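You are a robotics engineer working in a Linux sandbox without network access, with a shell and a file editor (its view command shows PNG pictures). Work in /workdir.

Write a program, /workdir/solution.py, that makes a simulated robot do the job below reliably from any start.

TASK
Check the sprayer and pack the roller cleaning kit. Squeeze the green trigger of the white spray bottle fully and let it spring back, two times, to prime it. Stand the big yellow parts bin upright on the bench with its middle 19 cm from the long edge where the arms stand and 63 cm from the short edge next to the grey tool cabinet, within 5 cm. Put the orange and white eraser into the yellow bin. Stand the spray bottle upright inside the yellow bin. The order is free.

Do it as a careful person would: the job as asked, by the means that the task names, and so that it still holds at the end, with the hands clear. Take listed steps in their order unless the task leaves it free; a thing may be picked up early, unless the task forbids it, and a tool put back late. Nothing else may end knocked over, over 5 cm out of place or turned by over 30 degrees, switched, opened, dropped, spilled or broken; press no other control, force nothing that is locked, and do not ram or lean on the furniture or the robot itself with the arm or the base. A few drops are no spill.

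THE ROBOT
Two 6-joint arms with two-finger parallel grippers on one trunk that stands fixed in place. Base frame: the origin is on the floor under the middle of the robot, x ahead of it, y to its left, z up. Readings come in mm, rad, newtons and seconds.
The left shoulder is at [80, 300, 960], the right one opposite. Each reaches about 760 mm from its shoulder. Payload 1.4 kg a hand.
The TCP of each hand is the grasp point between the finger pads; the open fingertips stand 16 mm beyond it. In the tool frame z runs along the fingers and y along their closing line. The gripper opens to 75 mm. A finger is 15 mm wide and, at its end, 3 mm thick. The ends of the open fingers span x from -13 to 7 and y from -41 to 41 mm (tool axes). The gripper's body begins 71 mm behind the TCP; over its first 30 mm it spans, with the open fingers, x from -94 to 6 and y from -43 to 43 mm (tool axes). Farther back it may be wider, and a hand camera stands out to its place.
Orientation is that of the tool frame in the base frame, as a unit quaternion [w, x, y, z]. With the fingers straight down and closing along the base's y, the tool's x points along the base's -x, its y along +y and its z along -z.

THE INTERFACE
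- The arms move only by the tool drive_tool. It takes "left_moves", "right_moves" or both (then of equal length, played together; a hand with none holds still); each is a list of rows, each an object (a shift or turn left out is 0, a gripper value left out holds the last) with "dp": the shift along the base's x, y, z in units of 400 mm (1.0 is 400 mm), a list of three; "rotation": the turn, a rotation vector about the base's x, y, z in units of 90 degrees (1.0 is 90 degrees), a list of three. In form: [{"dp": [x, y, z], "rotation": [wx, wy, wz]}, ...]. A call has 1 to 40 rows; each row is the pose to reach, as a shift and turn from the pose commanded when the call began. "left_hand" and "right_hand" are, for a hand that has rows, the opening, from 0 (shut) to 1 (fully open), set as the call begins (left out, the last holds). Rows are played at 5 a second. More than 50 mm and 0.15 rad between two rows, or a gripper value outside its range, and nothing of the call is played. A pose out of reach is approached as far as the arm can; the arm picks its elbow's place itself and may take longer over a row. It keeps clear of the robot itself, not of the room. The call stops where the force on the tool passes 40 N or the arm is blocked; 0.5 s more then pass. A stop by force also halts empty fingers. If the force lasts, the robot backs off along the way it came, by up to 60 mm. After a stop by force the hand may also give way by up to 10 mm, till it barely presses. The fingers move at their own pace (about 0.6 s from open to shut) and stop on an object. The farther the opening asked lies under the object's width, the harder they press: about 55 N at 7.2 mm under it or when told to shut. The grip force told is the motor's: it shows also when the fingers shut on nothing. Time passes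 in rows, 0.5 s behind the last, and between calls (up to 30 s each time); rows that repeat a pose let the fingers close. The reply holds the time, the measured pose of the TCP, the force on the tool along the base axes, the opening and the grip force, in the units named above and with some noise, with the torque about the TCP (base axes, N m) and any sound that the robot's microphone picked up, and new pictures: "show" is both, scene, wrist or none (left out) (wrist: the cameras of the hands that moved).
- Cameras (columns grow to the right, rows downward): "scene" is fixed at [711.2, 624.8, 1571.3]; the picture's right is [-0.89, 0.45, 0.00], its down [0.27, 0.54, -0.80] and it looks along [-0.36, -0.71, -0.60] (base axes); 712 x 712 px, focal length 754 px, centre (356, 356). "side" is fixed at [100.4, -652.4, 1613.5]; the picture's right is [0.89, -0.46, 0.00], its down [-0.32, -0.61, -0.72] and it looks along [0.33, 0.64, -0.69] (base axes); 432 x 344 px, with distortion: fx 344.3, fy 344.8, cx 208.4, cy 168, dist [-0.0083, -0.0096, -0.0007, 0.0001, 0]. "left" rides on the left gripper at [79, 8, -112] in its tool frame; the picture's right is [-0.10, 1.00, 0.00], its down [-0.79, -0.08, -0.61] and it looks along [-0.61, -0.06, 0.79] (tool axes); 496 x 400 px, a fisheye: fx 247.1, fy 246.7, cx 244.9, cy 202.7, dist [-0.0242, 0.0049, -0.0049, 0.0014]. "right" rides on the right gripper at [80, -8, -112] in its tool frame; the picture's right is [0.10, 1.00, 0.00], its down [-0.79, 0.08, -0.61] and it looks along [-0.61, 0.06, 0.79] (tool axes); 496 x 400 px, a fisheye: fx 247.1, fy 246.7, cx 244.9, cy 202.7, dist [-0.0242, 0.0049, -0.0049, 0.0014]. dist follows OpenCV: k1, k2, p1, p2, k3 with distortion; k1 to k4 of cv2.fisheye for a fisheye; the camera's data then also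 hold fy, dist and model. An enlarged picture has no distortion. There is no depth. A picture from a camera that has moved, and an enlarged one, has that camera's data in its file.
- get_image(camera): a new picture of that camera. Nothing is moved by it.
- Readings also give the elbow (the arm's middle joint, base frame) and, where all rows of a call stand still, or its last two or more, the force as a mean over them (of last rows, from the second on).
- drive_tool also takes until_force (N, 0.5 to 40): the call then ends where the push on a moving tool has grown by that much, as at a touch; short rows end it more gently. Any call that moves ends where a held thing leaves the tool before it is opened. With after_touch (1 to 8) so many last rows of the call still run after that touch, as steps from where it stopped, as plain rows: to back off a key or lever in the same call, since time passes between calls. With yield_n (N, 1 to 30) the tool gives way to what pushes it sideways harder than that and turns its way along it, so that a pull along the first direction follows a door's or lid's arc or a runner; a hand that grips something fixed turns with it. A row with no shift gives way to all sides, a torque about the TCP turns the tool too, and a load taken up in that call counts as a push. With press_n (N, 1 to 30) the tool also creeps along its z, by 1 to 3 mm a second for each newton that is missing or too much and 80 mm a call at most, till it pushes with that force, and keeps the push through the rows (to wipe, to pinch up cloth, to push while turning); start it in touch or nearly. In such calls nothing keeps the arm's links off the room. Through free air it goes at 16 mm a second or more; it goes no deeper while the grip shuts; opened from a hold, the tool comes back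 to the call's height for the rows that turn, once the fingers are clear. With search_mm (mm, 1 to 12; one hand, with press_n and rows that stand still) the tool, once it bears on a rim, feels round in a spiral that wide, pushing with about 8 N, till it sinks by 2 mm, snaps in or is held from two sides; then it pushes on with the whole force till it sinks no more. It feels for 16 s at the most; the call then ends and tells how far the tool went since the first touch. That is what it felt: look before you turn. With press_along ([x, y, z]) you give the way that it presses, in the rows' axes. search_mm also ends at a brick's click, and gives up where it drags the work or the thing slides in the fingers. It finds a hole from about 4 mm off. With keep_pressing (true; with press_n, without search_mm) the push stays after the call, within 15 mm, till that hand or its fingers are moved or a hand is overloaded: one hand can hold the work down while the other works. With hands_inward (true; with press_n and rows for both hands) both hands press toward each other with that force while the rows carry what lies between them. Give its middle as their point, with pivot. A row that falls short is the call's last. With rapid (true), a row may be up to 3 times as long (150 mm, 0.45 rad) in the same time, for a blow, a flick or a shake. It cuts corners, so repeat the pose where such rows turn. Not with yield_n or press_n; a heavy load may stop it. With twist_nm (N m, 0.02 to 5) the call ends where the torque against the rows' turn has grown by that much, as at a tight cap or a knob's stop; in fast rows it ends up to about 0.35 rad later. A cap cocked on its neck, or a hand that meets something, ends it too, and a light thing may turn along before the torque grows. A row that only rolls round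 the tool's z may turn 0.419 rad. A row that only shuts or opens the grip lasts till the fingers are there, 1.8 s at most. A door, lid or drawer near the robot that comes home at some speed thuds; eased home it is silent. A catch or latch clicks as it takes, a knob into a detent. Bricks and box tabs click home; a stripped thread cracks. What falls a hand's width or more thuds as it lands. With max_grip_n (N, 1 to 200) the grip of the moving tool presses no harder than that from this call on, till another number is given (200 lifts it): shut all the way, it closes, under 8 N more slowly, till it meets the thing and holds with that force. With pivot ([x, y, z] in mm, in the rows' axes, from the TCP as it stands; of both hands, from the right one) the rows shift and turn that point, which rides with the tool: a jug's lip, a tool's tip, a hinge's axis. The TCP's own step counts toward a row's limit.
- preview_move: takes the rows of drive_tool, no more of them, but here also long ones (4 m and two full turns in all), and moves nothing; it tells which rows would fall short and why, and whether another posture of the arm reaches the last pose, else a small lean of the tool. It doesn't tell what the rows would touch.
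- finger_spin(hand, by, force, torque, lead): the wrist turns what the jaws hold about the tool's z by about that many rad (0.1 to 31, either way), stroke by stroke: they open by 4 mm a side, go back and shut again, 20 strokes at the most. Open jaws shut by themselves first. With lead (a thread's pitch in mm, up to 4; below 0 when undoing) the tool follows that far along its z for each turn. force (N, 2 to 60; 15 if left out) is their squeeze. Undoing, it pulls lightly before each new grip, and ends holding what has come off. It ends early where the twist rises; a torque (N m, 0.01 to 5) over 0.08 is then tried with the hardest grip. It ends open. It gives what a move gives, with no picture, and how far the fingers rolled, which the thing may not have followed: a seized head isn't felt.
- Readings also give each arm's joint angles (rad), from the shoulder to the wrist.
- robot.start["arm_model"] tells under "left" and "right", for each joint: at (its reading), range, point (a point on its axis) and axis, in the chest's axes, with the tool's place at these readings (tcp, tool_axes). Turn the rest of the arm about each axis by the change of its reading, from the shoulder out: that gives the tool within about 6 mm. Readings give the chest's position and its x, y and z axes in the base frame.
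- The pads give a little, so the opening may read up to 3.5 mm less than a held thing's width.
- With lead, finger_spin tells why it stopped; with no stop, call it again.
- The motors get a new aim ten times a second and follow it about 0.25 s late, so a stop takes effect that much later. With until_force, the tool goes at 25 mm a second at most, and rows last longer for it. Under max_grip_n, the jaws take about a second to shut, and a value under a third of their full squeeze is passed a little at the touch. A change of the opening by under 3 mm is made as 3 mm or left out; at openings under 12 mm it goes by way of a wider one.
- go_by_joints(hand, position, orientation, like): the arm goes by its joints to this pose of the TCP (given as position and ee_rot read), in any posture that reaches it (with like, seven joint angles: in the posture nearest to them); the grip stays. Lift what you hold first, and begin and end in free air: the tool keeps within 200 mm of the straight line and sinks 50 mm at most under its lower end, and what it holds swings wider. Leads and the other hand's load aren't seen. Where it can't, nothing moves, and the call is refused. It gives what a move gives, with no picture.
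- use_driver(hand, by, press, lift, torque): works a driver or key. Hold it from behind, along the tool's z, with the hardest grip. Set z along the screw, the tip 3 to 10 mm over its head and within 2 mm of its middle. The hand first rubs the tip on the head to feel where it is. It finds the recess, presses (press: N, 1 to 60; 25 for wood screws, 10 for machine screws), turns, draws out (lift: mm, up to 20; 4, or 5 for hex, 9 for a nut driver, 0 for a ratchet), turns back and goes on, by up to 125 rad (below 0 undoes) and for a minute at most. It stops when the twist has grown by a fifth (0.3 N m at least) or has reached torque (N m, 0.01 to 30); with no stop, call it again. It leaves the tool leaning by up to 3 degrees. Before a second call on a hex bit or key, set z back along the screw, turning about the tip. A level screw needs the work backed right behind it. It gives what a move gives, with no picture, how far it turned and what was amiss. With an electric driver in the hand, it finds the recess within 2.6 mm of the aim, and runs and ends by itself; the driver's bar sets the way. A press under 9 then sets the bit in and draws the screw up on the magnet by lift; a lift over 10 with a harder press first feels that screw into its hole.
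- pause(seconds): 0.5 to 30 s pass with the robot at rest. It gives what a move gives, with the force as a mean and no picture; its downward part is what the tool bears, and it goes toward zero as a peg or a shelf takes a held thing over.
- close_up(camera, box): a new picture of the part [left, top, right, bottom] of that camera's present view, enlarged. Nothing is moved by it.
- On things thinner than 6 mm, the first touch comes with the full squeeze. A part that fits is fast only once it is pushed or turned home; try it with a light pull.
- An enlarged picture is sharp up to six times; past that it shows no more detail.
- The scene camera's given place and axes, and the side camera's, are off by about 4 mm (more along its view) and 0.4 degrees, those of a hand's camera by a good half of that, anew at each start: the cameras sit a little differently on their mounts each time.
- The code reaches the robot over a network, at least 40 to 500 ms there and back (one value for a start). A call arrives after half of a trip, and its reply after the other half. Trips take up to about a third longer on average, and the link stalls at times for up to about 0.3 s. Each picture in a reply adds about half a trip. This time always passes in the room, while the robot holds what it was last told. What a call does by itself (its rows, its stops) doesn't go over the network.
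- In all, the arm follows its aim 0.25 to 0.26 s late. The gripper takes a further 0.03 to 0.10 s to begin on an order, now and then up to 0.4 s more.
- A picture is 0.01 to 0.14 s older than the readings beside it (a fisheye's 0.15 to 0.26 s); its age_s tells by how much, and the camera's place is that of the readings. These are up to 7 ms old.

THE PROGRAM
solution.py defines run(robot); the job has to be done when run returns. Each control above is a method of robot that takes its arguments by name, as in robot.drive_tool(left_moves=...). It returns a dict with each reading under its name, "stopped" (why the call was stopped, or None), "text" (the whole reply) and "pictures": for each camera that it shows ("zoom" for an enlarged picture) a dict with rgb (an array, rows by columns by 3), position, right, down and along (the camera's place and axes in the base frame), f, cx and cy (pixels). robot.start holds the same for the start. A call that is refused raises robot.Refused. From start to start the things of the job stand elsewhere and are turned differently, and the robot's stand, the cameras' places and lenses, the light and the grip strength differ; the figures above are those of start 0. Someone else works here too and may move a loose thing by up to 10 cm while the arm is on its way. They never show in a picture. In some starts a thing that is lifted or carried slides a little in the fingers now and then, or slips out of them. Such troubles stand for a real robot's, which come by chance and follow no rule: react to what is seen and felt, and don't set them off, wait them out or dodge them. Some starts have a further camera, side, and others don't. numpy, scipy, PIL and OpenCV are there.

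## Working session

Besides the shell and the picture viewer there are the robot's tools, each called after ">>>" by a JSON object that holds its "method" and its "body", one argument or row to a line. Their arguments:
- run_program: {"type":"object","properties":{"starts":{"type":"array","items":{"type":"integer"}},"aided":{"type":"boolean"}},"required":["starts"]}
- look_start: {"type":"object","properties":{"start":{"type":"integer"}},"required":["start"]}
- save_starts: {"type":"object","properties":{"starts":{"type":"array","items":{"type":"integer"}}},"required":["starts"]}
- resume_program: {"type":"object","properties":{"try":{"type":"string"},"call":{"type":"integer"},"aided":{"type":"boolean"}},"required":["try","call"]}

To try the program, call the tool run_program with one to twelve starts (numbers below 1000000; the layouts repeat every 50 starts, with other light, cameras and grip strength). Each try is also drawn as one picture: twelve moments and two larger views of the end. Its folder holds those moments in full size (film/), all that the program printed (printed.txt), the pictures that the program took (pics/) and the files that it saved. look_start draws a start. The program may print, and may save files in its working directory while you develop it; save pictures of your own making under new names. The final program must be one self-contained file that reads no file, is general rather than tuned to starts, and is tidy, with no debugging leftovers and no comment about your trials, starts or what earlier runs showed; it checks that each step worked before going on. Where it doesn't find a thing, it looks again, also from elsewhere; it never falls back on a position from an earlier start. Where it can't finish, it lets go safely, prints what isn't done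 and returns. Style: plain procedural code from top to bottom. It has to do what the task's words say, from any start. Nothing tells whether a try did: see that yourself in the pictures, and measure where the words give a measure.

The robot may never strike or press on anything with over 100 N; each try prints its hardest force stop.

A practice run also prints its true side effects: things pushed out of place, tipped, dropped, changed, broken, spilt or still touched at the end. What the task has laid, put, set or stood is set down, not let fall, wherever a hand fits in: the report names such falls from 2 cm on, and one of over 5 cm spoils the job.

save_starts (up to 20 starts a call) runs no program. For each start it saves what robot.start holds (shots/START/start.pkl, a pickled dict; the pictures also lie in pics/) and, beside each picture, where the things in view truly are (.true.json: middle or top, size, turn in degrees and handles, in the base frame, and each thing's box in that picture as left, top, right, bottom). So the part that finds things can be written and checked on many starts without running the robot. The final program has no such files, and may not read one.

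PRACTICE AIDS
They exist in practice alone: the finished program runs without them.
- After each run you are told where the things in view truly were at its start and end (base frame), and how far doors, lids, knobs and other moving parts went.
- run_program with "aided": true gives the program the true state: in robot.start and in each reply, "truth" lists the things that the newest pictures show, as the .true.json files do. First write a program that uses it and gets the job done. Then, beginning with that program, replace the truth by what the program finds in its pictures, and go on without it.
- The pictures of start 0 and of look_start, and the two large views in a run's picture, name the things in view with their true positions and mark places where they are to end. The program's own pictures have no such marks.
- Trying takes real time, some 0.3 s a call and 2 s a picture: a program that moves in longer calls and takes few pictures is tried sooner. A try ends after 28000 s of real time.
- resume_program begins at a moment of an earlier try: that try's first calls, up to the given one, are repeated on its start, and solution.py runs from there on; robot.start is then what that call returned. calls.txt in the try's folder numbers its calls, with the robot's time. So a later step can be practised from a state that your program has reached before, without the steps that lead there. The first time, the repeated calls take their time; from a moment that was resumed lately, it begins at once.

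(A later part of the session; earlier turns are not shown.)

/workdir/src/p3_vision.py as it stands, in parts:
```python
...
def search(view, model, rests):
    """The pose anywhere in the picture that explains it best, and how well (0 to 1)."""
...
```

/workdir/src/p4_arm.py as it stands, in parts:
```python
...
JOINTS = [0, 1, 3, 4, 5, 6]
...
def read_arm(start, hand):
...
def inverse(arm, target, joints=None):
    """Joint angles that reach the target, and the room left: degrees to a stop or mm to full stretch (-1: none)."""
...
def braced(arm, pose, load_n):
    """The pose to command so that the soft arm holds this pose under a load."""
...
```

```bash
cd /workdir && grep -n "blocked" runs/012_start59/dbg.txt; cat runs/012_start59/calls.txt | sed -n 150,215p | cut -c1-260; cat src/dbg.py
```

```text
247:    t374 l [ 587. -158. 1107.] err [ -4.8   4.  -77.4] [ 8.7  9.8 -0.6] lead [-14.  12. 188.] F [ 2. -2. -7.] op 32.5 stopped in row 27 (left hand): the arm was blocked; the commanded pose is now the measured one 
248:TROUBLE the left arm was stopped in row 27 (left hand): the arm was blocked; the commanded pose is now the measured one
150 270.2 s drive_tool
151 273.1 s drive_tool
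152 277.3 s drive_tool
153 277.6 s get_image
154 278.2 s close_up
155 278.8 s get_image
156 283.1 s drive_tool
157 283.4 s get_image
158 283.9 s get_image
159 284.6 s get_image
160 287.7 s drive_tool
161 288.0 s get_image
162 289.5 s close_up
163 293.4 s drive_tool
164 293.7 s get_image
165 298.8 s drive_tool
166 301.0 s drive_tool
167 301.4 s close_up
168 303.9 s drive_tool
169 304.2 s close_up
170 305.7 s drive_tool
171 307.0 s drive_tool
172 307.3 s close_up
173 309.7 s drive_tool
174 310.9 s drive_tool
175 311.2 s close_up
176 313.8 s drive_tool
177 316.4 s drive_tool
178 318.7 s drive_tool
179 320.4 s drive_tool
180 321.6 s drive_tool
181 323.8 s drive_tool
182 326.3 s drive_tool
183 331.3 s drive_tool
184 331.6 s get_image
185 332.2 s get_image
186 333.2 s get_image
187 334.3 s get_image
188 339.1 s drive_tool
189 341.0 s drive_tool
190 341.3 s close_up
191 343.6 s drive_tool
192 344.0 s close_up
193 345.5 s drive_tool
194 345.9 s close_up
195 348.2 s drive_tool
196 349.4 s drive_tool
197 349.8 s close_up
198 352.4 s drive_tool
199 355.0 s drive_tool
200 357.2 s drive_tool
201 359.1 s drive_tool
202 359.4 s close_up
203 365.8 s drive_tool
204 366.1 s get_image
205 366.7 s close_up
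206 373.7 s drive_tool
207 382.6 s drive_tool
208 383.6 s drive_tool
209 386.7 s drive_tool
210 389.5 s drive_tool
211 391.1 s drive_tool
212 394.0 s drive_tool
213 396.4 s drive_tool
214 396.8 s get_image
215 399.2 s drive_tool

import pickle as _pk, time as _tm
_LOG=[]; _ST={}; _MV=[]
np.set_printoptions(precision=1,suppress=True,linewidth=250)
def note(*a):
    with open('dbg.txt','a') as f: print(*a,file=f)
def _truth(r):
    for t in r.get('truth') or []: _ST[t['name']]=t
def _slim(r): return {k:v for k,v in r.items() if k not in('pictures','truth','arm_model','text')}
def note_move(cell,hand,move):
    target=cell.pop('target',None)
    r=cell['now']; _truth(r); tool=tool_now(cell,hand)
    _MV.append(dict(hand=hand,r=_slim(r),move=move,target=target,load=cell['loads'][hand]))
    e='' if target is None else 'err %s %s'%((tool-target)[:3,3],turn_vector(tool[:3,:3]@target[:3,:3].T))
    note('    t%.0f'%r['time_s'],hand[0],tool[:3,3].round(),e,'lead',(cell['commands'][hand]-tool)[:3,3].round(),'F',np.round(r[hand+'_contact_force']),'op',r[hand+'_opening'],r['stopped'] or '',r.get('heard') or '')
def note_picture(cell,camera,reply):
    _truth(reply); pic=list(reply['pictures'].values())[0]
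    _LOG.append(dict(name=camera,pic=pic,truth=dict(_ST),seen=[t['name'] for t in reply.get('truth') or []],r=_slim(cell['now']),mounts=dict(cell['mounts']),fits=[],loads=dict(cell['loads'])))
_N={'bin':'parts bin','sprayer':'cleaner spray','eraser':'eraser'}
def _ts(name):
    t=_ST.get(_N[name])
    return 'T %s y%s t%s z%s'%([int(c) for c in t['centre'][:2]],t.get('yaw'),t.get('tilt'),t.get('foot_top_z')[0]) if t else ''
def note_fit(cell,name,view,pose,score):
    _LOG[-1]['fits'].append((name,pose,score))
    if pose is None: note('  #%d'%(len(_LOG)-1),_LOG[-1]['name'],name,'none',_ts(name)); return
    u=pose if view['tool'] is None or lean(pose)>25 else upright(pose,view['tool'][:3,3])
    note('  #%d'%(len(_LOG)-1),_LOG[-1]['name'],name,u[:3,3],'y%.0f'%heading(pose[:3,0]),'lean',pose[:2,2]*57.3,'s %.2f'%score,_ts(name))
def note_look(cell):
    if not _ST: return
    look(cell,'right'); note('  #%d'%(len(_LOG)-1),'look',*[n+' '+_ts(n) for n in _N])
def note_rest(cell,hand,rest):
    if not _ST: return
    look(cell,hand); note('  #%d'%(len(_LOG)-1),'REST',(tool_now(cell,hand)-rest)[:3,3],_ts(cell['holds'][hand]['name']))
def _inbin():
    if 'eraser' not in _ST or 'parts bin' not in _ST: return ''
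    b,e=_ST['parts bin'],_ST['eraser']
    return 'T %s'%(turn(UP*(90-b['yaw']))@(np.array(e['centre'])-b['centre']))[:2]
def note_keep(): pass
def note_seat(cell,grip):
    tool=tool_now(cell,'left'); e=tool@np.linalg.inv(grip)
    view=look_closely(cell,'left',apply(e,SPRAYER['middle']),1.9*SPRAYER['radius'])
    p,s=fit_near(view,SPRAYER,e,5,8); _LOG[-1]['fits'].append(('sprayer',p,s))
    rel=np.linalg.inv(e)@p
    note('  #%d'%(len(_LOG)-1),'SEAT s %.2f'%s,apply(rel,[0,0,212])-[0,0,212],turn_vector(rel[:3,:3]),'grip',grip[:2,2].round(),_ts('sprayer'))
def note_end():
    _pk.dump(_LOG,open('log.pkl','wb')); _pk.dump(_MV,open('moves.pkl','wb'))
def note_begin(): pass
_run=run
def run(robot):
    try: _run(robot)
    finally: note_end()
```

View /workdir/runs/012_start59/film.png

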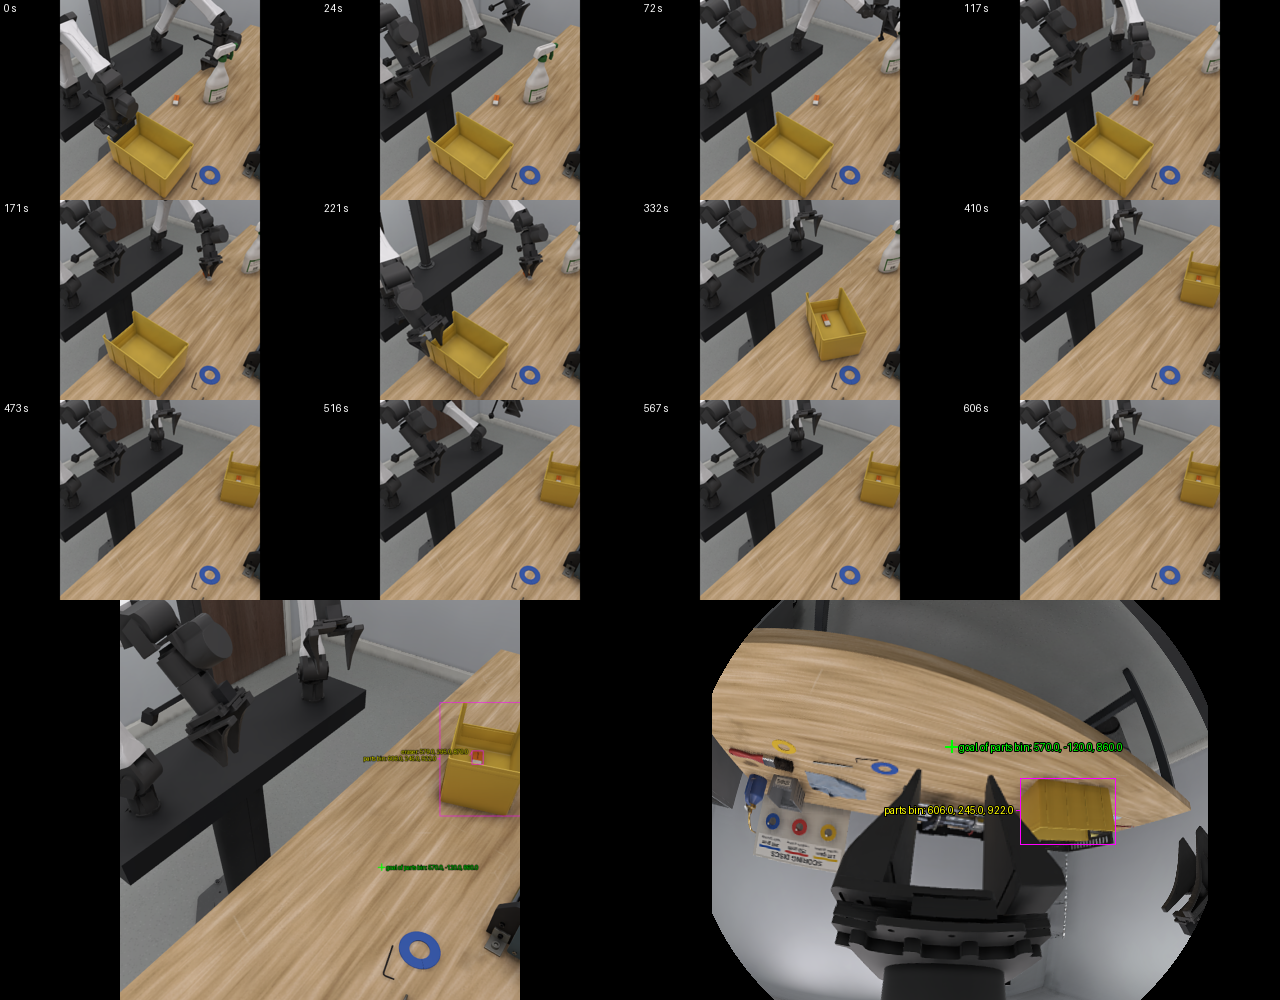

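```bash
cd /workdir && cat > t30.py <<'EOF'
import pickle,glob,numpy as np,re
rows=[]
for d in sorted(glob.glob('runs/01[0-9]_start*')+glob.glob('runs/00[6-9]_start*')):
    try: L=open(d+'/dbg.txt').read().splitlines()
    except: continue
    best=None
    for l in L:
        m=re.search(r'lead \[\s*(-?\d+)\.\s+(-?\d+)\.\s+(-?\d+)\.\]',l)
        if m:
            n=np.linalg.norm([float(x) for x in m.groups()])
            if best is None or n>best[0]: best=(n,l)
    if best: rows.append((best[0],d,best[1][:150]))
for r in sorted(rows,reverse=True)[:30]: print(round(r[0]),r[1],r[2])
EOF
python3 t30.py; python3 - <<'EOF'
import pickle,numpy as np
M=pickle.load(open('/workdir/runs/012_start59/moves.pkl','rb'))
for m in M:
    if m['r']['stopped']: print(m['r'],m['move'],'\n')
EOF
```

```text
432 runs/011_start14     t110 l [ 282.   -6. 1005.] err [-243.1 -346.6  -85.8] [-19.8  57.4 -26.8] lead [243. 347.  86.] F [-3.  2. -2.] op 75.1  
204 runs/010_start1     t241 l [ 472.  216. 1177.] err [102.7 175.9  70.6] [  3.8 -14.   -6. ] lead [-104. -175.    9.] F [-0.  1. -0.] op 0.0 stopped in row 15 (left han
200 runs/011_start17     t153 r [ 527. -151.  970.] err [  57.  -188.7   12.8] [  1.5  -1.5 -49.5] lead [-52. 193.   3.] F [5. 2. 3.] op 0.0 stopped in row 5 (right hand):
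189 runs/012_start59     t374 l [ 587. -158. 1107.] err [ -4.8   4.  -77.4] [ 8.7  9.8 -0.6] lead [-14.  12. 188.] F [ 2. -2. -7.] op 32.5 stopped in row 27 (left hand): t
130 runs/012_start53     t250 l [ 614. -100. 1103.] err [ 3.   0.3 -6. ] [0.5 0.5 0.4] lead [-18.   8. 129.] F [ 8. -5. -6.] op 32.6  
129 runs/012_start52     t252 l [ 584. -146. 1099.] err [-0.3 -0.1 -1.9] [-0.2  0.1  0.1] lead [-14.  10. 128.] F [ 1. -2. -8.] op 32.7  
127 runs/011_start8     t290 l [ 615. -106. 1110.] err [-0.7 -0.3 -0.2] [ 0.  -0.1  0.1] lead [-14.  12. 126.] F [ 9. -7. -6.] op 32.5  
127 runs/012_start58     t202 l [ 618.  -88. 1105.] err [ 0.7  1.7 -0.9] [-0.1  0.1  0.1] lead [-15.  10. 126.] F [11. -8. -6.] op 32.0  
127 runs/012_start57     t211 l [ 589. -110. 1104.] err [ 0.8 -0.  -2.1] [-0.1  0.1  0.1] lead [-13.  12. 126.] F [ 5. -5. -9.] op 32.6  
127 runs/011_start11     t369 l [ 605.  -98. 1099.] err [ 0.8 -0.3 -6.3] [0.4 0.6 0.2] lead [-13.  11. 126.] F [ 7. -6. -8.] op 32.6  
119 runs/010_start2     t220 l [ 584. -158. 1095.] err [ 2.4 -1.  -3.9] [ 0.2  0.5 -0.1] lead [-11.   9. 118.] F [ 8. -7. -6.] op 32.5  
118 runs/010_start9     t227 l [ 592. -154. 1097.] err [ 0.8 -4.  -2.9] [0.1 0.4 0.1] lead [-10.  12. 117.] F [ 9. -8. -5.] op 32.4  
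117 runs/011_start10     t288 l [ 603. -113. 1101.] err [ 1.4 -0.7 -3.6] [ 0.8  1.1 -0. ] lead [-12.   9. 116.] F [ 5. -4. -6.] op 32.7  
116 runs/012_start14     t247 l [ 608.  -99. 1118.] err [ 2.8 -2.9 -2.3] [0.2 0.  0. ] lead [-15.  12. 114.] F [ 9. -7. -5.] op 32.7  
114 runs/012_start55     t210 l [ 605.  -80. 1095.] err [ 0.1  0.3 -4.4] [0.8 0.7 0.3] lead [ -8.   5. 114.] F [ 4. -3. -6.] op 32.6  
113 runs/010_start3     t209 l [ 589. -105. 1104.] err [ 1.8 -0.3 -1.9] [0.5 0.8 0. ] lead [-11.   8. 112.] F [ 2. -1. -7.] op 32.6  
108 runs/011_start13     t258 l [ 592. -127. 1179.] err [-4.6  2.1  5.6] [-0.2  0.2 -0.2] lead [-13.  12. 107.] F [ -6.   5. -11.] op 32.8  
108 runs/012_start51     t48 l [ 636.  280. 1102.] err [ 0.5  0.8 -0.1] [ 0.   0.2 -0. ] lead [ -8.  -2. 108.] F [  0.  -0. -10.] op 32.7  
107 runs/012_start56     t282 l [ 593.  -80. 1103.] err [-2.3  1.4  1.5] [ 0.8  1.  -0.2] lead [ -5.   4. 107.] F [-5.  4. -8.] op 32.3  
106 runs/009_start2     t44 l [ 606.  236. 1105.] err [-0.5 -0.1 -3.2] [ 0.3  0.8 -0. ] lead [ -7.   2. 106.] F [  1.   0. -11.] op 32.5  
105 runs/010_start6     t238 l [ 570. -100. 1191.] err [-2.3  3.5  4.3] [-0.  -0.  -0.5] lead [-14.   9. 104.] F [ -7.   6. -12.] op 32.6  
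104 runs/009_start9     t48 l [ 535.  112. 1105.] err [-0.5  0.7 -2.1] [ 0.1  0.6 -0.1] lead [ -8.   1. 104.] F [  1.   0. -11.] op 32.4  
104 runs/011_start12     t239 l [ 574.  -97. 1182.] err [-2.6  4.4  5.3] [ 0.  -0.2 -0.2] lead [-12.   7. 103.] F [ -7.   5. -12.] op 32.6  
103 runs/012_start18     t270 l [ 591.  -46. 1181.] err [-3.3  2.2  3.7] [ 0.2 -0.1 -0.1] lead [-11.   7. 102.] F [ -8.   5. -12.] op 32.5  
103 runs/011_start18     t255 l [ 615.   20. 1181.] err [-4.3  0.5  2.5] [ 0.3 -0.1  0. ] lead [-10.   7. 102.] F [ -7.   3. -11.] op 32.5  
102 runs/010_start5     t258 l [ 600.  -46. 1187.] err [-4.5  2.   5.4] [0.1 0.  0.1] lead [-11.   7. 101.] F [ -7.   4. -12.] op 32.6  
102 runs/011_start15     t225 l [ 555.  -74. 1182.] err [-4.3  1.8  3.4] [ 0.2 -0.2  0. ] lead [ -9.   8. 101.] F [ -6.   4. -12.] op 32.6  
101 runs/012_start50     t267 l [ 562.  -88. 1107.] err [-1.   1.2 -2.6] [ 0.1  0.1 -0.1] lead [ -4.   6. 101.] F [-6.  4. -8.] op 32.7  
101 runs/011_start5     t234 l [ 596.  -50. 1185.] err [-4.5  1.5  6.3] [-0.1 -0.3  0.2] lead [-10.   8. 100.] F [ -7.   4. -11.] op 32.6  
100 runs/012_start54     t289 l [ 520. -103. 1197.] err [-1.7  3.8  4.6] [-0.2 -0.2  0. ] lead [-13.   9.  99.] F [-5.  6. -9.] op 32.8  
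{'stopped': 'stopped in row 7 (right hand): the held thing left the tool; the commanded pose is now the measured one', 'time_s': 151.2, 'left_position': [461.3, 192.3, 912.6], 'left_ee_rot': [0.272, 0.285, 0.915, -0.089], 'left_contact_force': [-0.1, -0.2, 0.2], 'left_moment': [-0.02, -0.06, -0.07], 'left_opening': 21.0, 'left_gripper_force': 51.2, 'left_joint angles': [0.209, 0.255, 0.0, 1.862, 0.482, 1.351, -0.333], 'left_elbow': [145.0, 282.0, 1214.7], 'right_position': [468.0, -400.1, 1020.7], 'right_ee_rot': [0.376, -0.008, 0.926, -0.009], 'right_contact_force': [0.9, -0.2, -0.4], 'right_moment': [-0.02, 0.02, 0.01], 'right_opening': 0.0, 'right_gripper_force': 38.7, 'right_joint angles': [-0.293, 0.058, 0.0, 1.749, 0.583, 1.379, -0.234], 'right_elbow': [94.1, -310.0, 1224.1], "right joints allow a turn about the tool's z of": [2.269, -1.745], 'chest position': [0.1, -0.3, 960.2], 'chest axes': [[1.0, 0.0, 0.0], [0.0, 1.0, 0.0], [0.0, 0.0, 1.0]], 'stopped in row 7 (right hand)': 'the held thing left the tool; the commanded pose is now the measured one'} {'dp': [-0.0027424187380859165, 0.0008252835319710527, 0.09518100464866479], 'rotation': [-2.1853739931599335e-05, -7.051355001843384e-05, 5.281038092870638e-07]} 

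{'stopped': 'stopped in row 5 (left hand): the held thing left the tool; the commanded pose is now the measured one', 'time_s': 320.4, 'left_position': [581.1, 421.8, 1185.3], 'left_ee_rot': [0.694, -0.4, 0.521, 0.296], 'left_contact_force': [1.4, -0.2, 2.2], 'left_moment': [-0.05, 0.04, 0.03], 'left_opening': 0.0, 'left_gripper_force': 38.7, 'left_joint angles': [0.051, 0.337, 0.0, 1.581, -0.648, 2.66, -0.017], 'left_elbow': [167.0, 295.1, 1208.9], 'right_position': [281.5, -220.5, 1070.6], 'right_ee_rot': [0.297, -0.162, 0.94, 0.052], 'right_contact_force': [1.3, 1.5, 1.1], 'right_moment': [-0.02, 0.03, -0.05], 'right_opening': 39.9, 'right_gripper_force': 0.0, 'right_joint angles': [0.344, -0.469, 0.0, 1.885, 1.114, 1.573, 0.003], 'right_elbow': [-33.9, -334.1, 1194.9], "left joints allow a turn about the tool's z of": [1.92, -1.92], 'chest position': [0.1, -0.3, 960.2], 'chest axes': [[1.0, 0.0, 0.0], [0.0, 1.0, 0.0], [0.0, 0.0, 1.0]], 'stopped in row 5 (left hand)': 'the held thing left the tool; the commanded pose is now the measured one'} {'dp': [-0.0062341575565261565, 0.003052173993636416, 0.03511246850106261], 'rotation': [0.006525052311935352, -0.010861691713621351, 0.0056842846233893015]} 

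{'stopped': 'stopped in row 27 (left hand): the arm was blocked; the commanded pose is now the measured one', 'time_s': 373.7, 'left_position': [587.1, -157.5, 1106.7], 'left_ee_rot': [0.585, 0.272, 0.733, -0.216], 'left_contact_force': [2.1, -1.5, -6.8], 'left_moment': [-0.3, -0.31, -0.02], 'left_opening': 32.5, 'left_gripper_force': 50.9, 'left_joint angles': [0.717, 0.995, 0.0, 0.41, 0.389, 1.58, 0.002], 'left_elbow': [242.1, 141.0, 1104.1], 'right_position': [281.5, -220.4, 1070.7], 'right_ee_rot': [0.297, -0.162, 0.94, 0.052], 'right_contact_force': [-0.9, 0.1, -0.1], 'right_moment': [0.02, 0.01, -0.01], 'right_opening': 39.9, 'right_gripper_force': 0.1, 'right_joint angles': [0.346, -0.469, 0.0, 1.885, 1.114, 1.573, 0.005], 'right_elbow': [-33.9, -334.2, 1195.2], "left joints allow a turn about the tool's z of": [1.92, -1.92], 'chest position': [0.3, -0.4, 960.2], 'chest axes': [[1.0, 0.0, -0.0002], [0.0, 1.0, 0.0001], [0.0002, -0.0001, 1.0]], 'stops so far': 1, 'stopped in row 27 (left hand)': 'the arm was blocked; the commanded pose is now the measured one'} {'dp': [0.3012684192053007, -0.5380194253734529, 0.24594213500085915], 'rotation': [-0.05859457837614289, 0.018071659803934225, -0.009837474737706391]} 
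```

```bash
cd /workdir && grep -H "SEAT\|OUT OF" runs/012_*/dbg.txt | sed 's/runs\/012_start//; s/\/dbg.txt//' | cut -c1-150
```

```text
14:  #11 SEAT s 0.75 [0.2 2.9 0.3] [ 0.7 -0.2 -0.9] grip [0. 1.] T [626, 113] y31.0 t1 z860.0
14:  #12 SEAT s 0.84 [-1.  -1.2  0.1] [ 0.5 -1.1 -0.7] grip [0. 1.] T [627, 115] y32.0 t1 z892.0
14:  #13 SEAT s 0.83 [-0.5  0.2  0.1] [-0.8 -1.2 -3.8] grip [0. 1.] T [583, 418] y55.0 t2 z890.0
14:  #43 SEAT s 0.85 [-2.6 -0.3  2.5] [1.  0.1 0.7] grip [-1.  0.] T [586, 417] y51.0 t0 z860.0
14:  #44 SEAT s 0.92 [ 4.9  0.2 -3.4] [-0.8 -4.1 -0. ] grip [-1.  0.] T [586, 415] y50.0 t1 z889.0
14:  #46 SEAT s 0.89 [ 3.6 -0.6 -6.7] [-0.7 -4.7  0.4] grip [-1.  0.] T [458, 111] y-37.0 t4 z884.0
14:  #47 SEAT s 0.88 [ 2.3 -0.3 -5.5] [-0.4 -3.8  0.6] grip [-1.  0.] T [617, -94] y-38.0 t3 z955.0
18:  #12 SEAT s 0.81 [-1.7  2.2 -0.1] [-0.7 -0.2 -1.6] grip [0. 1.] T [596, 303] y132.0 t1 z860.0
18:  #13 SEAT s 0.84 [-0.3 -0.7 -0.1] [-0.1 -0.4 -0.2] grip [0. 1.] T [596, 302] y131.0 t1 z892.0
18:  #14 SEAT s 0.86 [ 0.5  0.3 -0.4] [-0.6 -0.4 -0.5] grip [0. 1.] T [576, 411] y148.0 t1 z900.0
18:  #50 SEAT s 0.83 [-1.7  1.7 -1.6] [ 1.   1.7 -0.8] grip [1. 0.] T [581, 409] y139.0 t0 z860.0
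18:  #51 SEAT s 0.78 [-3.3 -0.2 -2.5] [0.2 1.8 0.3] grip [1. 0.] T [581, 408] y139.0 t1 z895.0
18:  #53 SEAT s 0.67 [-3.5 -0.1 -2.6] [ 0.3  1.9 -0.2] grip [1. 0.] T [419, 148] y151.0 t2 z895.0
18:  #54 SEAT s 0.68 [-3.3 -0.3 -2.5] [ 0.1  1.7 -0.5] grip [1. 0.] T [590, -55] y151.0 t3 z968.0
50:  #13 SEAT s 0.81 [ 1.3 -2.2  0.1] [-0.2 -0.3 -0.6] grip [ 0. -1.] T [556, 261] y-75.0 t0 z860.0
50:  #14 SEAT s 0.82 [-0.5 -0.  -0.9] [ 0.9 -0.1  2.2] grip [ 0. -1.] T [553, 261] y-75.0 t1 z890.0
50:  #15 SEAT s 0.83 [-0.2  0.9 -1. ] [ 0.1 -0.9 -1. ] grip [ 0. -1.] T [552, 482] y-25.0 t0 z901.0
50:  #46 SEAT s 0.83 [-0.3  0.   1.2] [-0.4 -0.3  0.2] grip [-1.  0.] T [554, 484] y-21.0 t0 z860.0
50:  #54 SEAT s 0.85 [0.7 1.6 0.1] [-0.6 -0.1  0.4] grip [-1.  0.] T [549, 480] y-20.0 t0 z860.0
50:  #55 SEAT s 0.87 [ 6.1 -0.4 -6.3] [ 0.1 -5.6  0.3] grip [-1.  0.] T [548, 482] y-19.0 t1 z890.0
50:  #57 SEAT s 0.86 [ 4.5  0.3 -7.6] [-1.9 -1.5  0.8] grip [-1.  0.] T [369, 82] y-25.0 t3 z876.0
50:  #58 SEAT s 0.87 [ 2.8  0.2 -6.5] [-0.9 -1.3  1.3] grip [-1.  0.] T [567, -91] y-25.0 t2 z956.0
51:  #10 SEAT s 0.72 [0.2 0.4 1.2] [ 0.4  2.1 -1.3] grip [1. 0.] T [638, 279] y163.0 t0 z860.0
51:  #11 SEAT s 0.64 [-2.1  0.1 -1.3] [0.2 3.8 1.9] grip [1. 0.] T [638, 279] y163.0 t1 z893.0
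51:  #12 SEAT s 0.70 [-1.2 -0.1 -0.2] [0.4 3.3 0.4] grip [1. 0.] T [575, 418] y150.0 t2 z894.0
51:  #47 SEAT s 0.76 [-1.1  0.2 -2.1] [0.4 1.9 0.1] grip [1. 0.] T [583, 428] y144.0 t0 z860.0
51:  #48 SEAT s 0.69 [-4.  -0.4 -4.4] [ 0.2  2.7 -0.2] grip [1. 0.] T [583, 428] y145.0 t1 z893.0
51:  #50 SEAT s 0.66 [-3.3 -0.2 -4.1] [-0.1  2.4 -0.1] grip [1. 0.] T [428, 107] y148.0 t2 z891.0
51:  #51 SEAT s 0.68 [-3.4 -0.1 -3.7] [-0.1  2.2 -0.2] grip [1. 0.] T [608, -77] y148.0 t3 z967.0
52:  #13 SEAT s 0.88 [ 0.1 -0.6 -0.1] [ 0.4 -0.8  0.2] grip [-1.  0.] T [610, 236] y8.0 t0 z860.0
52:  #14 SEAT s 0.89 [ 6.3  0.1 -7.2] [-0.5 -6.4 -0.4] grip [-1.  0.] T [607, 237] y8.0 t1 z891.0
52:  #15 SEAT s 0.89 [ 4.4  0.5 -4.1] [-2.1 -1.8 -0.4] grip [-1.  0.] T [578, 413] y57.0 t1 z897.0
52:  #43 SEAT s 0.83 [ 0.4 -0.1  0.7] [ 0.4 -1.1 -0.3] grip [-1.  0.] T [586, 416] y53.0 t0 z860.0
52:  #44 SEAT s 0.90 [ 4.8 -0.1 -2.8] [-0.5 -2.9 -1. ] grip [-1.  0.] T [585, 416] y53.0 t1 z892.0
52:  #46 SEAT s 0.84 [ 6.3 -0.3 -5.6] [-1.1 -5.5 -0.7] grip [-1.  0.] T [446, 89] y-39.0 t2 z894.0
52:  #47 SEAT s 0.85 [ 2.9  0.4 -1.4] [-0.7 -1.5 -0.6] grip [-1.  0.] T [586, -138] y-40.0 t2 z967.0
53:  #12 SEAT s 0.77 [-0.5  0.4  0.7] [ 0.3  0.1 -0.8] grip [0. 1.] T [631, 304] y73.0 t0 z860.0
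53:  #13 SEAT s 0.80 [ 0.4 -0.4 -0.6] [-0.9 -0.2 -0.5] grip [0. 1.] T [628, 304] y74.0 t1 z891.0
53:  #14 SEAT s 0.84 [ 0.9  0.5 -0.1] [-2.   0.4 -1.4] grip [0. 1.] T [596, 413] y59.0 t1 z897.0
53:  #48 SEAT s 0.79 [-1.9 -1.1  0.8] [0.6 0.1 0.2] grip [-1.  0.] T [601, 416] y54.0 t0 z860.0
53:  #49 SEAT s 0.86 [ 2.3 -0.2 -3.2] [-0.7 -1.3 -0.8] grip [-1.  0.] T [600, 416] y54.0 t1 z894.0
53:  #51 SEAT s 0.85 [ 3.4  0.8 -4.3] [-0.4 -4.5 -0.5] grip [-1.  0.] T [467, 111] y-37.0 t1 z892.0
53:  #52 SEAT s 0.89 [ 1.4  0.9 -1.9] [-0.8 -0.8 -0.5] grip [-1.  0.] T [620, -100] y-38.0 t0 z965.0
54:  #13 SEAT s 0.81 [-1.2  0.  -1.9] [ 0.3 -0.5  0.3] grip [-1.  0.] T [528, 327] y13.0 t0 z860.0
54:  #14 SEAT s 0.86 [ 3.7 -0.5 -6. ] [-0.9 -2.6 -0. ] grip [-1.  0.] T [526, 327] y13.0 t1 z889.0
54:  #15 SEAT s 0.88 [ 3.9  0.3 -6.3] [-2.5 -1.8 -0.1] grip [-1.  0.] T [537, 481] y65.0 t1 z899.0
54:  #57 SEAT s 0.76 [-0.3 -0.8  0.3] [ 0.3 -1.4  0.5] grip [-1.  0.] T [541, 484] y65.0 t0 z860.0
54:  #58 SEAT s 0.87 [ 3.6  0.4 -3.2] [-1.6 -1.8 -0.6] grip [-1.  0.] T [542, 483] y64.0 t1 z891.0
54:  #60 SEAT s 0.82 [ 4.3 -0.1 -3.9] [-0.6 -4.5 -0.2] grip [-1.  0.] T [391, 126] y-39.0 t2 z884.0
54:  #61 SEAT s 0.87 [ 2.5  0.8 -1.2] [-0.8 -0.9 -0.2] grip [-1.  0.] T [533, -102] y-40.0 t1 z963.0
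55:  #13 SEAT s 0.74 [-2.2 -2.3  1. ] [ 0.6 -0.4 -1.4] grip [ 0. -1.] T [536, 350] y-60.0 t0 z860.0
55:  #14 SEAT s 0.82 [-0.9  1.5  0.3] [-0.5  1.   3. ] grip [ 0. -1.] T [534, 350] y-60.0 t1 z889.0
55:  #15 SEAT s 0.80 [-1.1  1.7  0.3] [1.6 0.2 1. ] grip [ 0. -1.] T [574, 417] y-33.0 t1 z897.0
55:  #41 SEAT s 0.88 [0.8 1.3 0.9] [-1.4 -1.8  0.2] grip [-1.  0.] T [580, 418] y-31.0 t0 z860.0
55:  #42 SEAT s 0.90 [ 3.5  0.1 -1.5] [-1.8 -2.4  0.1] grip [-1.  0.] T [580, 419] y-31.0 t1 z893.0
55:  #44 SEAT s 0.85 [ 9.6 -1.  -8.7] [-2.2 -5.4 -0.5] grip [-1.  0.] T [438, 120] y-38.0 t1 z892.0
55:  #45 SEAT s 0.88 [ 4.3 -0.2 -5. ] [-0.5 -4.   0.5] grip [-1.  0.] T [599, -84] y-37.0 t2 z962.0
56:  #11 SEAT s 0.56 [ 0.5 -1.1  1.1] [ 1.  -1.1 -1.2] grip [ 0. -1.] T [473, 281] y-108.0 t0 z860.0
56:  #12 SEAT s 0.70 [ 0.1 -0.8  0.2] [2.5 1.  6.1] grip [ 0. -1.] T [472, 281] y-108.0 t1 z892.0
56:  #13 SEAT s 0.68 [ 0.2 -2.2  0.9] [2.5 0.3 1.4] grip [ 0. -1.] T [575, 421] y-119.0 t1 z897.0
56:  #57 SEAT s 0.48 [0.8 1.5 0.6] [-0.2  1.4  3.8] grip [1. 0.] T [580, 426] y-114.0 t0 z860.0
56:  #58 SEAT s 0.58 [-2.7  0.4 -2. ] [0.3 2.8 0.2] grip [1. 0.] T [584, 426] y-115.0 t1 z891.0
56:  #60 SEAT s 0.60 [-0.5 -0.4 -2.4] [-0.1  1.4  0.5] grip [1. 0.] T [445, 134] y134.0 t2 z882.0
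56:  #61 SEAT s 0.67 [-1.5 -0.5 -9.8] [1.  2.5 0.6] grip [1. 0.] T [600, -79] y131.0 t3 z951.0
57:  #10 SEAT s 0.85 [1.4 1.4 0.2] [ 0.4 -1.   0.6] grip [-1.  0.] T [525, 254] y24.0 t0 z860.0
57:  #11 SEAT s 0.89 [ 8.2  0.4 -6.3] [-0.6 -6.4 -0.1] grip [-1.  0.] T [523, 254] y23.0 t1 z890.0
57:  #12 SEAT s 0.88 [ 8.4  0.7 -6.7] [-2.5 -5.6 -0. ] grip [-1.  0.] T [581, 407] y56.0 t1 z898.0
57:  #40 SEAT s 0.83 [ 1.1 -1.  -0.4] [ 0.3 -6.   0.6] grip [-1.  0.] T [586, 409] y53.0 t0 z860.0
57:  #41 SEAT s 0.90 [ 3.8  0.6 -3. ] [-0.9 -3.7 -0.2] grip [-1.  0.] T [587, 407] y52.0 t1 z889.0
57:  #43 SEAT s 0.84 [ 8.8 -0.3 -7.9] [-1.5 -6.8 -0.7] grip [-1.  0.] T [438, 101] y-34.0 t1 z888.0
57:  #44 SEAT s 0.87 [ 7.  -0.  -6.2] [-0.1 -7.2 -0.4] grip [-1.  0.] T [592, -110] y-35.0 t1 z963.0
58:  #11 SEAT s 0.64 [-0.4  2.6 -0.5] [-1.1 -0.3 -0.8] grip [0. 1.] T [545, 284] y111.0 t1 z860.0
58:  #12 SEAT s 0.78 [-0.   0.2 -3.6] [-2.  -0.4 -3.3] grip [0. 1.] T [541, 284] y107.0 t3 z886.0
58:  #13 SEAT s 0.75 [-0.   1.5 -3.7] [-2.3 -0.1 -6. ] grip [0. 1.] T [589, 412] y141.0 t2 z894.0
58:  #40 SEAT s 0.68 [-1.5  0.  -0.9] [ 1.2  2.3 -1.3] grip [1. 0.] T [593, 413] y137.0 t0 z860.0
58:  #41 SEAT s 0.69 [-5.3 -0.2 -4.2] [-0.2  3.4 -1.5] grip [1. 0.] T [593, 413] y137.0 t1 z892.0
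58:  #43 SEAT s 0.57 [-16.1   2.3 -14.2] [-6.3  6.3 -4.2] grip [1. 0.] T [455, 114] y143.0 t1 z886.0
58:  #44 SEAT s 0.71 [-9.  -0.1 -8.9] [0.2 3.5 2.3] grip [1. 0.] T [616, -94] y145.0 t1 z960.0
59:  #11 SEAT s 0.68 [ 0.1 -2.  -0.2] [ 1.6 -1.1 -1.2] grip [ 0. -1.] T [547, 111] y-117.0 t0 z860.0
59:  #12 SEAT s 0.69 [-0.2 -1.9 -0.2] [ 1.6 -0.4  0.6] grip [ 0. -1.] T [545, 111] y-117.0 t2 z889.0
59:  #13 SEAT s 0.76 [ 0.9 -3.4  1.3] [ 2.8 -0.8  5.3] grip [ 0. -1.] T [584, 419] y-120.0 t1 z899.0
59:  #64 SEAT s 0.58 [2.1 1.1 1.2] [-0.   4.5  0.2] grip [1. 0.] T [590, 424] y-118.0 t0 z860.0
59:  #72 SEAT s 0.62 [-0.9  0.2  0.5] [-0.3  0.6  1.1] grip [1. 0.] T [577, 424] y-121.0 t0 z860.0
59:  #73 SEAT s 0.69 [-4.1  0.1 -3.1] [-0.4  3.   1.8] grip [1. 0.] T [578, 424] y-121.0 t1 z893.0
59:  #75 SEAT s 0.65 [-2.  -0.1 -1.2] [ 1.2  0.9 -0.1] grip [1. 0.] T [461, 70] y138.0 t2 z883.0
59:OUT OF REACH ['row 3 (row 3: joint 4 at its end (1 is at the shoulder); short by 13.0 mm and 0.017 rad)']
```

```bash
cd /workdir && sed -n 1,30p dev.py && cat > t31.py <<'EOF'
from dev import *
import glob
st=pickle.load(open('shots/0/start.pkl','rb'))
arm=read_arm(st,'left')
print(np.degrees(arm['range']).round())
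np.set_printoptions(precision=2,suppress=True,linewidth=200)
out=[]
for d in sorted(glob.glob('runs/01[0-2]_start*')):
    try: M=pickle.load(open(d+'/moves.pkl','rb'))
    except: continue
    for m in M:
        if m['hand']=='left' and m['load']>0 and m['target'] is not None and m['target'][2,3]>1150 and m['target'][1,3]<50:
            r=m['r']; q=np.array(r['left_joint angles'])[JOINTS]
            cmd=braced(arm,m['target'],m['load']); qc,sl=inverse(arm,cmd); qt,st_=inverse(arm,m['target'])
            out.append((np.linalg.norm(cmd[:3,3]-np.array(r['left_position'])),d[5:],m['target'][:3,3].round(),'qt',qt,'dq',qc-q,'slack %.1f %.1f'%(sl,st_),bool(r['stopped'])))
for o in sorted(out,key=lambda o:-o[0])[:16]: print('%.0f'%o[0],*o[1:])
EOF
python3 t31.py
```

```text
import pickle,cv2,numpy as np,glob,json,os
for f in sorted(glob.glob('/workdir/src/p[0-9]*.py')): exec(compile(open(f).read(),f,'exec'))
def true_pose(T,name,z=860):
    t=T[name]; c=np.array([*t['centre'][:2],z])
    if name=='cleaner spray':
        y=t['yaw']+180; return make_pose(c-3*direction(y),turn(UP*y))
    return make_pose(c,turn(UP*(t['yaw']-(90 if name=='parts bin' else 0))))
def toolpose(r,h):
    q=r[h+'_ee_rot']; return make_pose(r[h+'_position'],Rotation.from_quat([q[1],q[2],q[3],q[0]]).as_matrix())
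def draw(view,model,pose,k=1,crop=True,txt='',size=360):
    im=view['rgb'][:,:,::-1].copy()
    pts,pix,nrm=outline(view,model,pose)
    if crop:
        m=apply(pose,model['middle']); c=project(view,m); h=1.3*model['radius']/pixel_size(view,m)
        k=size/(2*h); A=np.array([[k,0,size/2-k*c[0]],[0,k,size/2-k*c[1]]]); im=cv2.warpAffine(im,A,(size,size),flags=cv2.INTER_CUBIC); pix=pix*k+A[:,2]
    for p in pix: cv2.circle(im,tuple(int(round(x*8)) for x in p),6,(255,0,255),-1,cv2.LINE_AA,3)
    cv2.putText(im,txt,(3,14),0,0.5,(0,255,255),1)
    return im
def grid(ims,out,cols):
    h=max(i.shape[0] for i in ims); w=max(i.shape[1] for i in ims)
    M=np.zeros(((len(ims)+cols-1)//cols*h,cols*w,3),np.uint8)
    for k,i in enumerate(ims): M[k//cols*h:k//cols*h+i.shape[0],k%cols*w:k%cols*w+i.shape[1]]=i
    cv2.imwrite(out,M)
def shot_truth(s):
    T={}
    for f in glob.glob(f'/workdir/shots/{s}/pics/*.true.json'):
        for t in json.load(open(f))['things']: T[t['name']]=t
    return T
np.set_printoptions(precision=1,suppress=True,linewidth=200)
def note(*a): pass
[[-148.  173.]
 [ -88.  118.]
 [   2.  175.]
 [ -88.   88.]
 [   2.  178.]
 [-118.  118.]]
189 012_start59 [ 592. -161. 1184.] qt [0.72 1.03 0.24 0.29 1.59 0.  ] dq [ 0.   -0.06 -0.17 -0.29  0.01  0.  ] slack -1.0 -1.0 True
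113 011_start8 [ 616. -105. 1190.] qt [ 0.62  0.83  0.59  0.15  1.54 -0.04] dq [-0.   -0.08 -0.03 -0.19 -0.   -0.  ] slack 6.2 8.0 False
111 010_start9 [ 592. -150. 1187.] qt [0.71 0.9  0.48 0.19 1.6  0.01] dq [-0.   -0.04 -0.1  -0.15 -0.01 -0.  ] slack 2.2 3.7 False
108 011_start13 [ 597. -129. 1174.] qt [ 0.66  0.74  0.88 -0.1   1.49 -0.06] dq [-0.   -0.05 -0.07 -0.18  0.   -0.01] slack 22.0 26.3 False
107 010_start2 [ 582. -157. 1186.] qt [ 0.71  0.86  0.56  0.15  1.54 -0.03] dq [ 0.   -0.04 -0.08 -0.17  0.01 -0.  ] slack 4.5 6.5 False
106 012_start52 [ 584. -146. 1181.] qt [ 0.72  0.8   0.69  0.08  1.61 -0.03] dq [ 0.01 -0.03 -0.09 -0.17  0.01 -0.  ] slack 10.5 13.1 False
105 012_start56 [ 596.  -81. 1181.] qt [ 0.59  0.6   1.02 -0.05  1.45 -0.06] dq [ 0.   -0.04 -0.08 -0.18  0.01 -0.  ] slack 33.2 38.3 False
105 011_start10 [ 602. -112. 1184.] qt [ 0.67  0.72  0.85 -0.04  1.64 -0.04] dq [ 0.   -0.05 -0.06 -0.18  0.   -0.  ] slack 19.4 23.5 False
105 010_start6 [ 573. -104. 1186.] qt [ 0.66  0.57  1.09 -0.12  1.54 -0.05] dq [ 0.01 -0.05 -0.06 -0.18  0.01 -0.  ] slack 40.4 45.9 False
105 012_start51 [ 614.  -69. 1178.] qt [ 0.59  0.64  0.96 -0.02  1.62  0.09] dq [-0.   -0.05 -0.06 -0.18 -0.01  0.  ] slack 28.1 32.8 False
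105 012_start53 [ 611. -100. 1189.] qt [ 0.61  0.74  0.77  0.04  1.51 -0.03] dq [ 0.   -0.05 -0.07 -0.16 -0.    0.  ] slack 14.2 17.8 False
105 012_start58 [ 618.  -89. 1186.] qt [ 0.6   0.74  0.79  0.03  1.52 -0.04] dq [-0.01 -0.05 -0.06 -0.17 -0.01 -0.  ] slack 15.7 19.5 False
105 010_start3 [ 587. -105. 1193.] qt [ 0.66  0.64  0.95 -0.05  1.6  -0.02] dq [ 0.   -0.05 -0.06 -0.18  0.01 -0.  ] slack 27.3 32.0 False
105 011_start11 [ 604.  -97. 1185.] qt [ 0.63  0.7   0.85  0.02  1.58 -0.03] dq [-0.   -0.05 -0.06 -0.18 -0.   -0.  ] slack 19.8 23.9 False
104 012_start55 [ 605.  -80. 1180.] qt [ 0.59  0.64  0.95 -0.01  1.5   0.1 ] dq [-0.   -0.05 -0.07 -0.17 -0.01  0.01] slack 27.5 32.2 False
104 011_start17 [ 588.  -60. 1189.] qt [ 0.63  0.52  1.14 -0.1   1.71  0.02] dq [-0.   -0.05 -0.06 -0.18  0.   -0.  ] slack 45.3 51.1 False
```

```bash
cd /workdir && cat showfit.py && python3 showfit.py runs/012_start59 3 400 29 31 32 38 39 41
```

```text
import sys
from dev import *
def showfits(run, idx, out, cols=3, size=420, crop=False):
    L=pickle.load(open(run+'/log.pkl','rb'))
    ims=[]
    for i in idx:
        l=L[i]; h=l['name']
        if h in('left','right'):
            tool=toolpose(l['r'],h); v=make_view(l['pic'],tool,l['r'][h+'_opening']); v['position']+=tool[:3,:3]@l['mounts'][h]
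        else: v=make_view(l['pic'])
        im=v['rgb'][:,:,::-1].copy(); k=size/im.shape[1]; im=cv2.resize(im,None,fx=k,fy=k,interpolation=cv2.INTER_AREA)
        txt=f'{i} {h}'
        for name,pose,score in l['fits']:
            if pose is None: continue
            for p in outline(v,MODELS[name],pose)[1]: cv2.circle(im,tuple(int(round(((x+.5)*k-.5)*8)) for x in p),6,(255,0,255),-1,cv2.LINE_AA,3)
            txt+=' %s %.2f'%(name,score)
        cv2.putText(im,txt,(3,14),0,0.5,(0,255,255),1); ims.append(im)
    grid(ims,out,cols)
if __name__=='__main__':
    showfits(sys.argv[1],[int(a) for a in sys.argv[4:]],'v/f.png',int(sys.argv[2]),int(sys.argv[3]))
```

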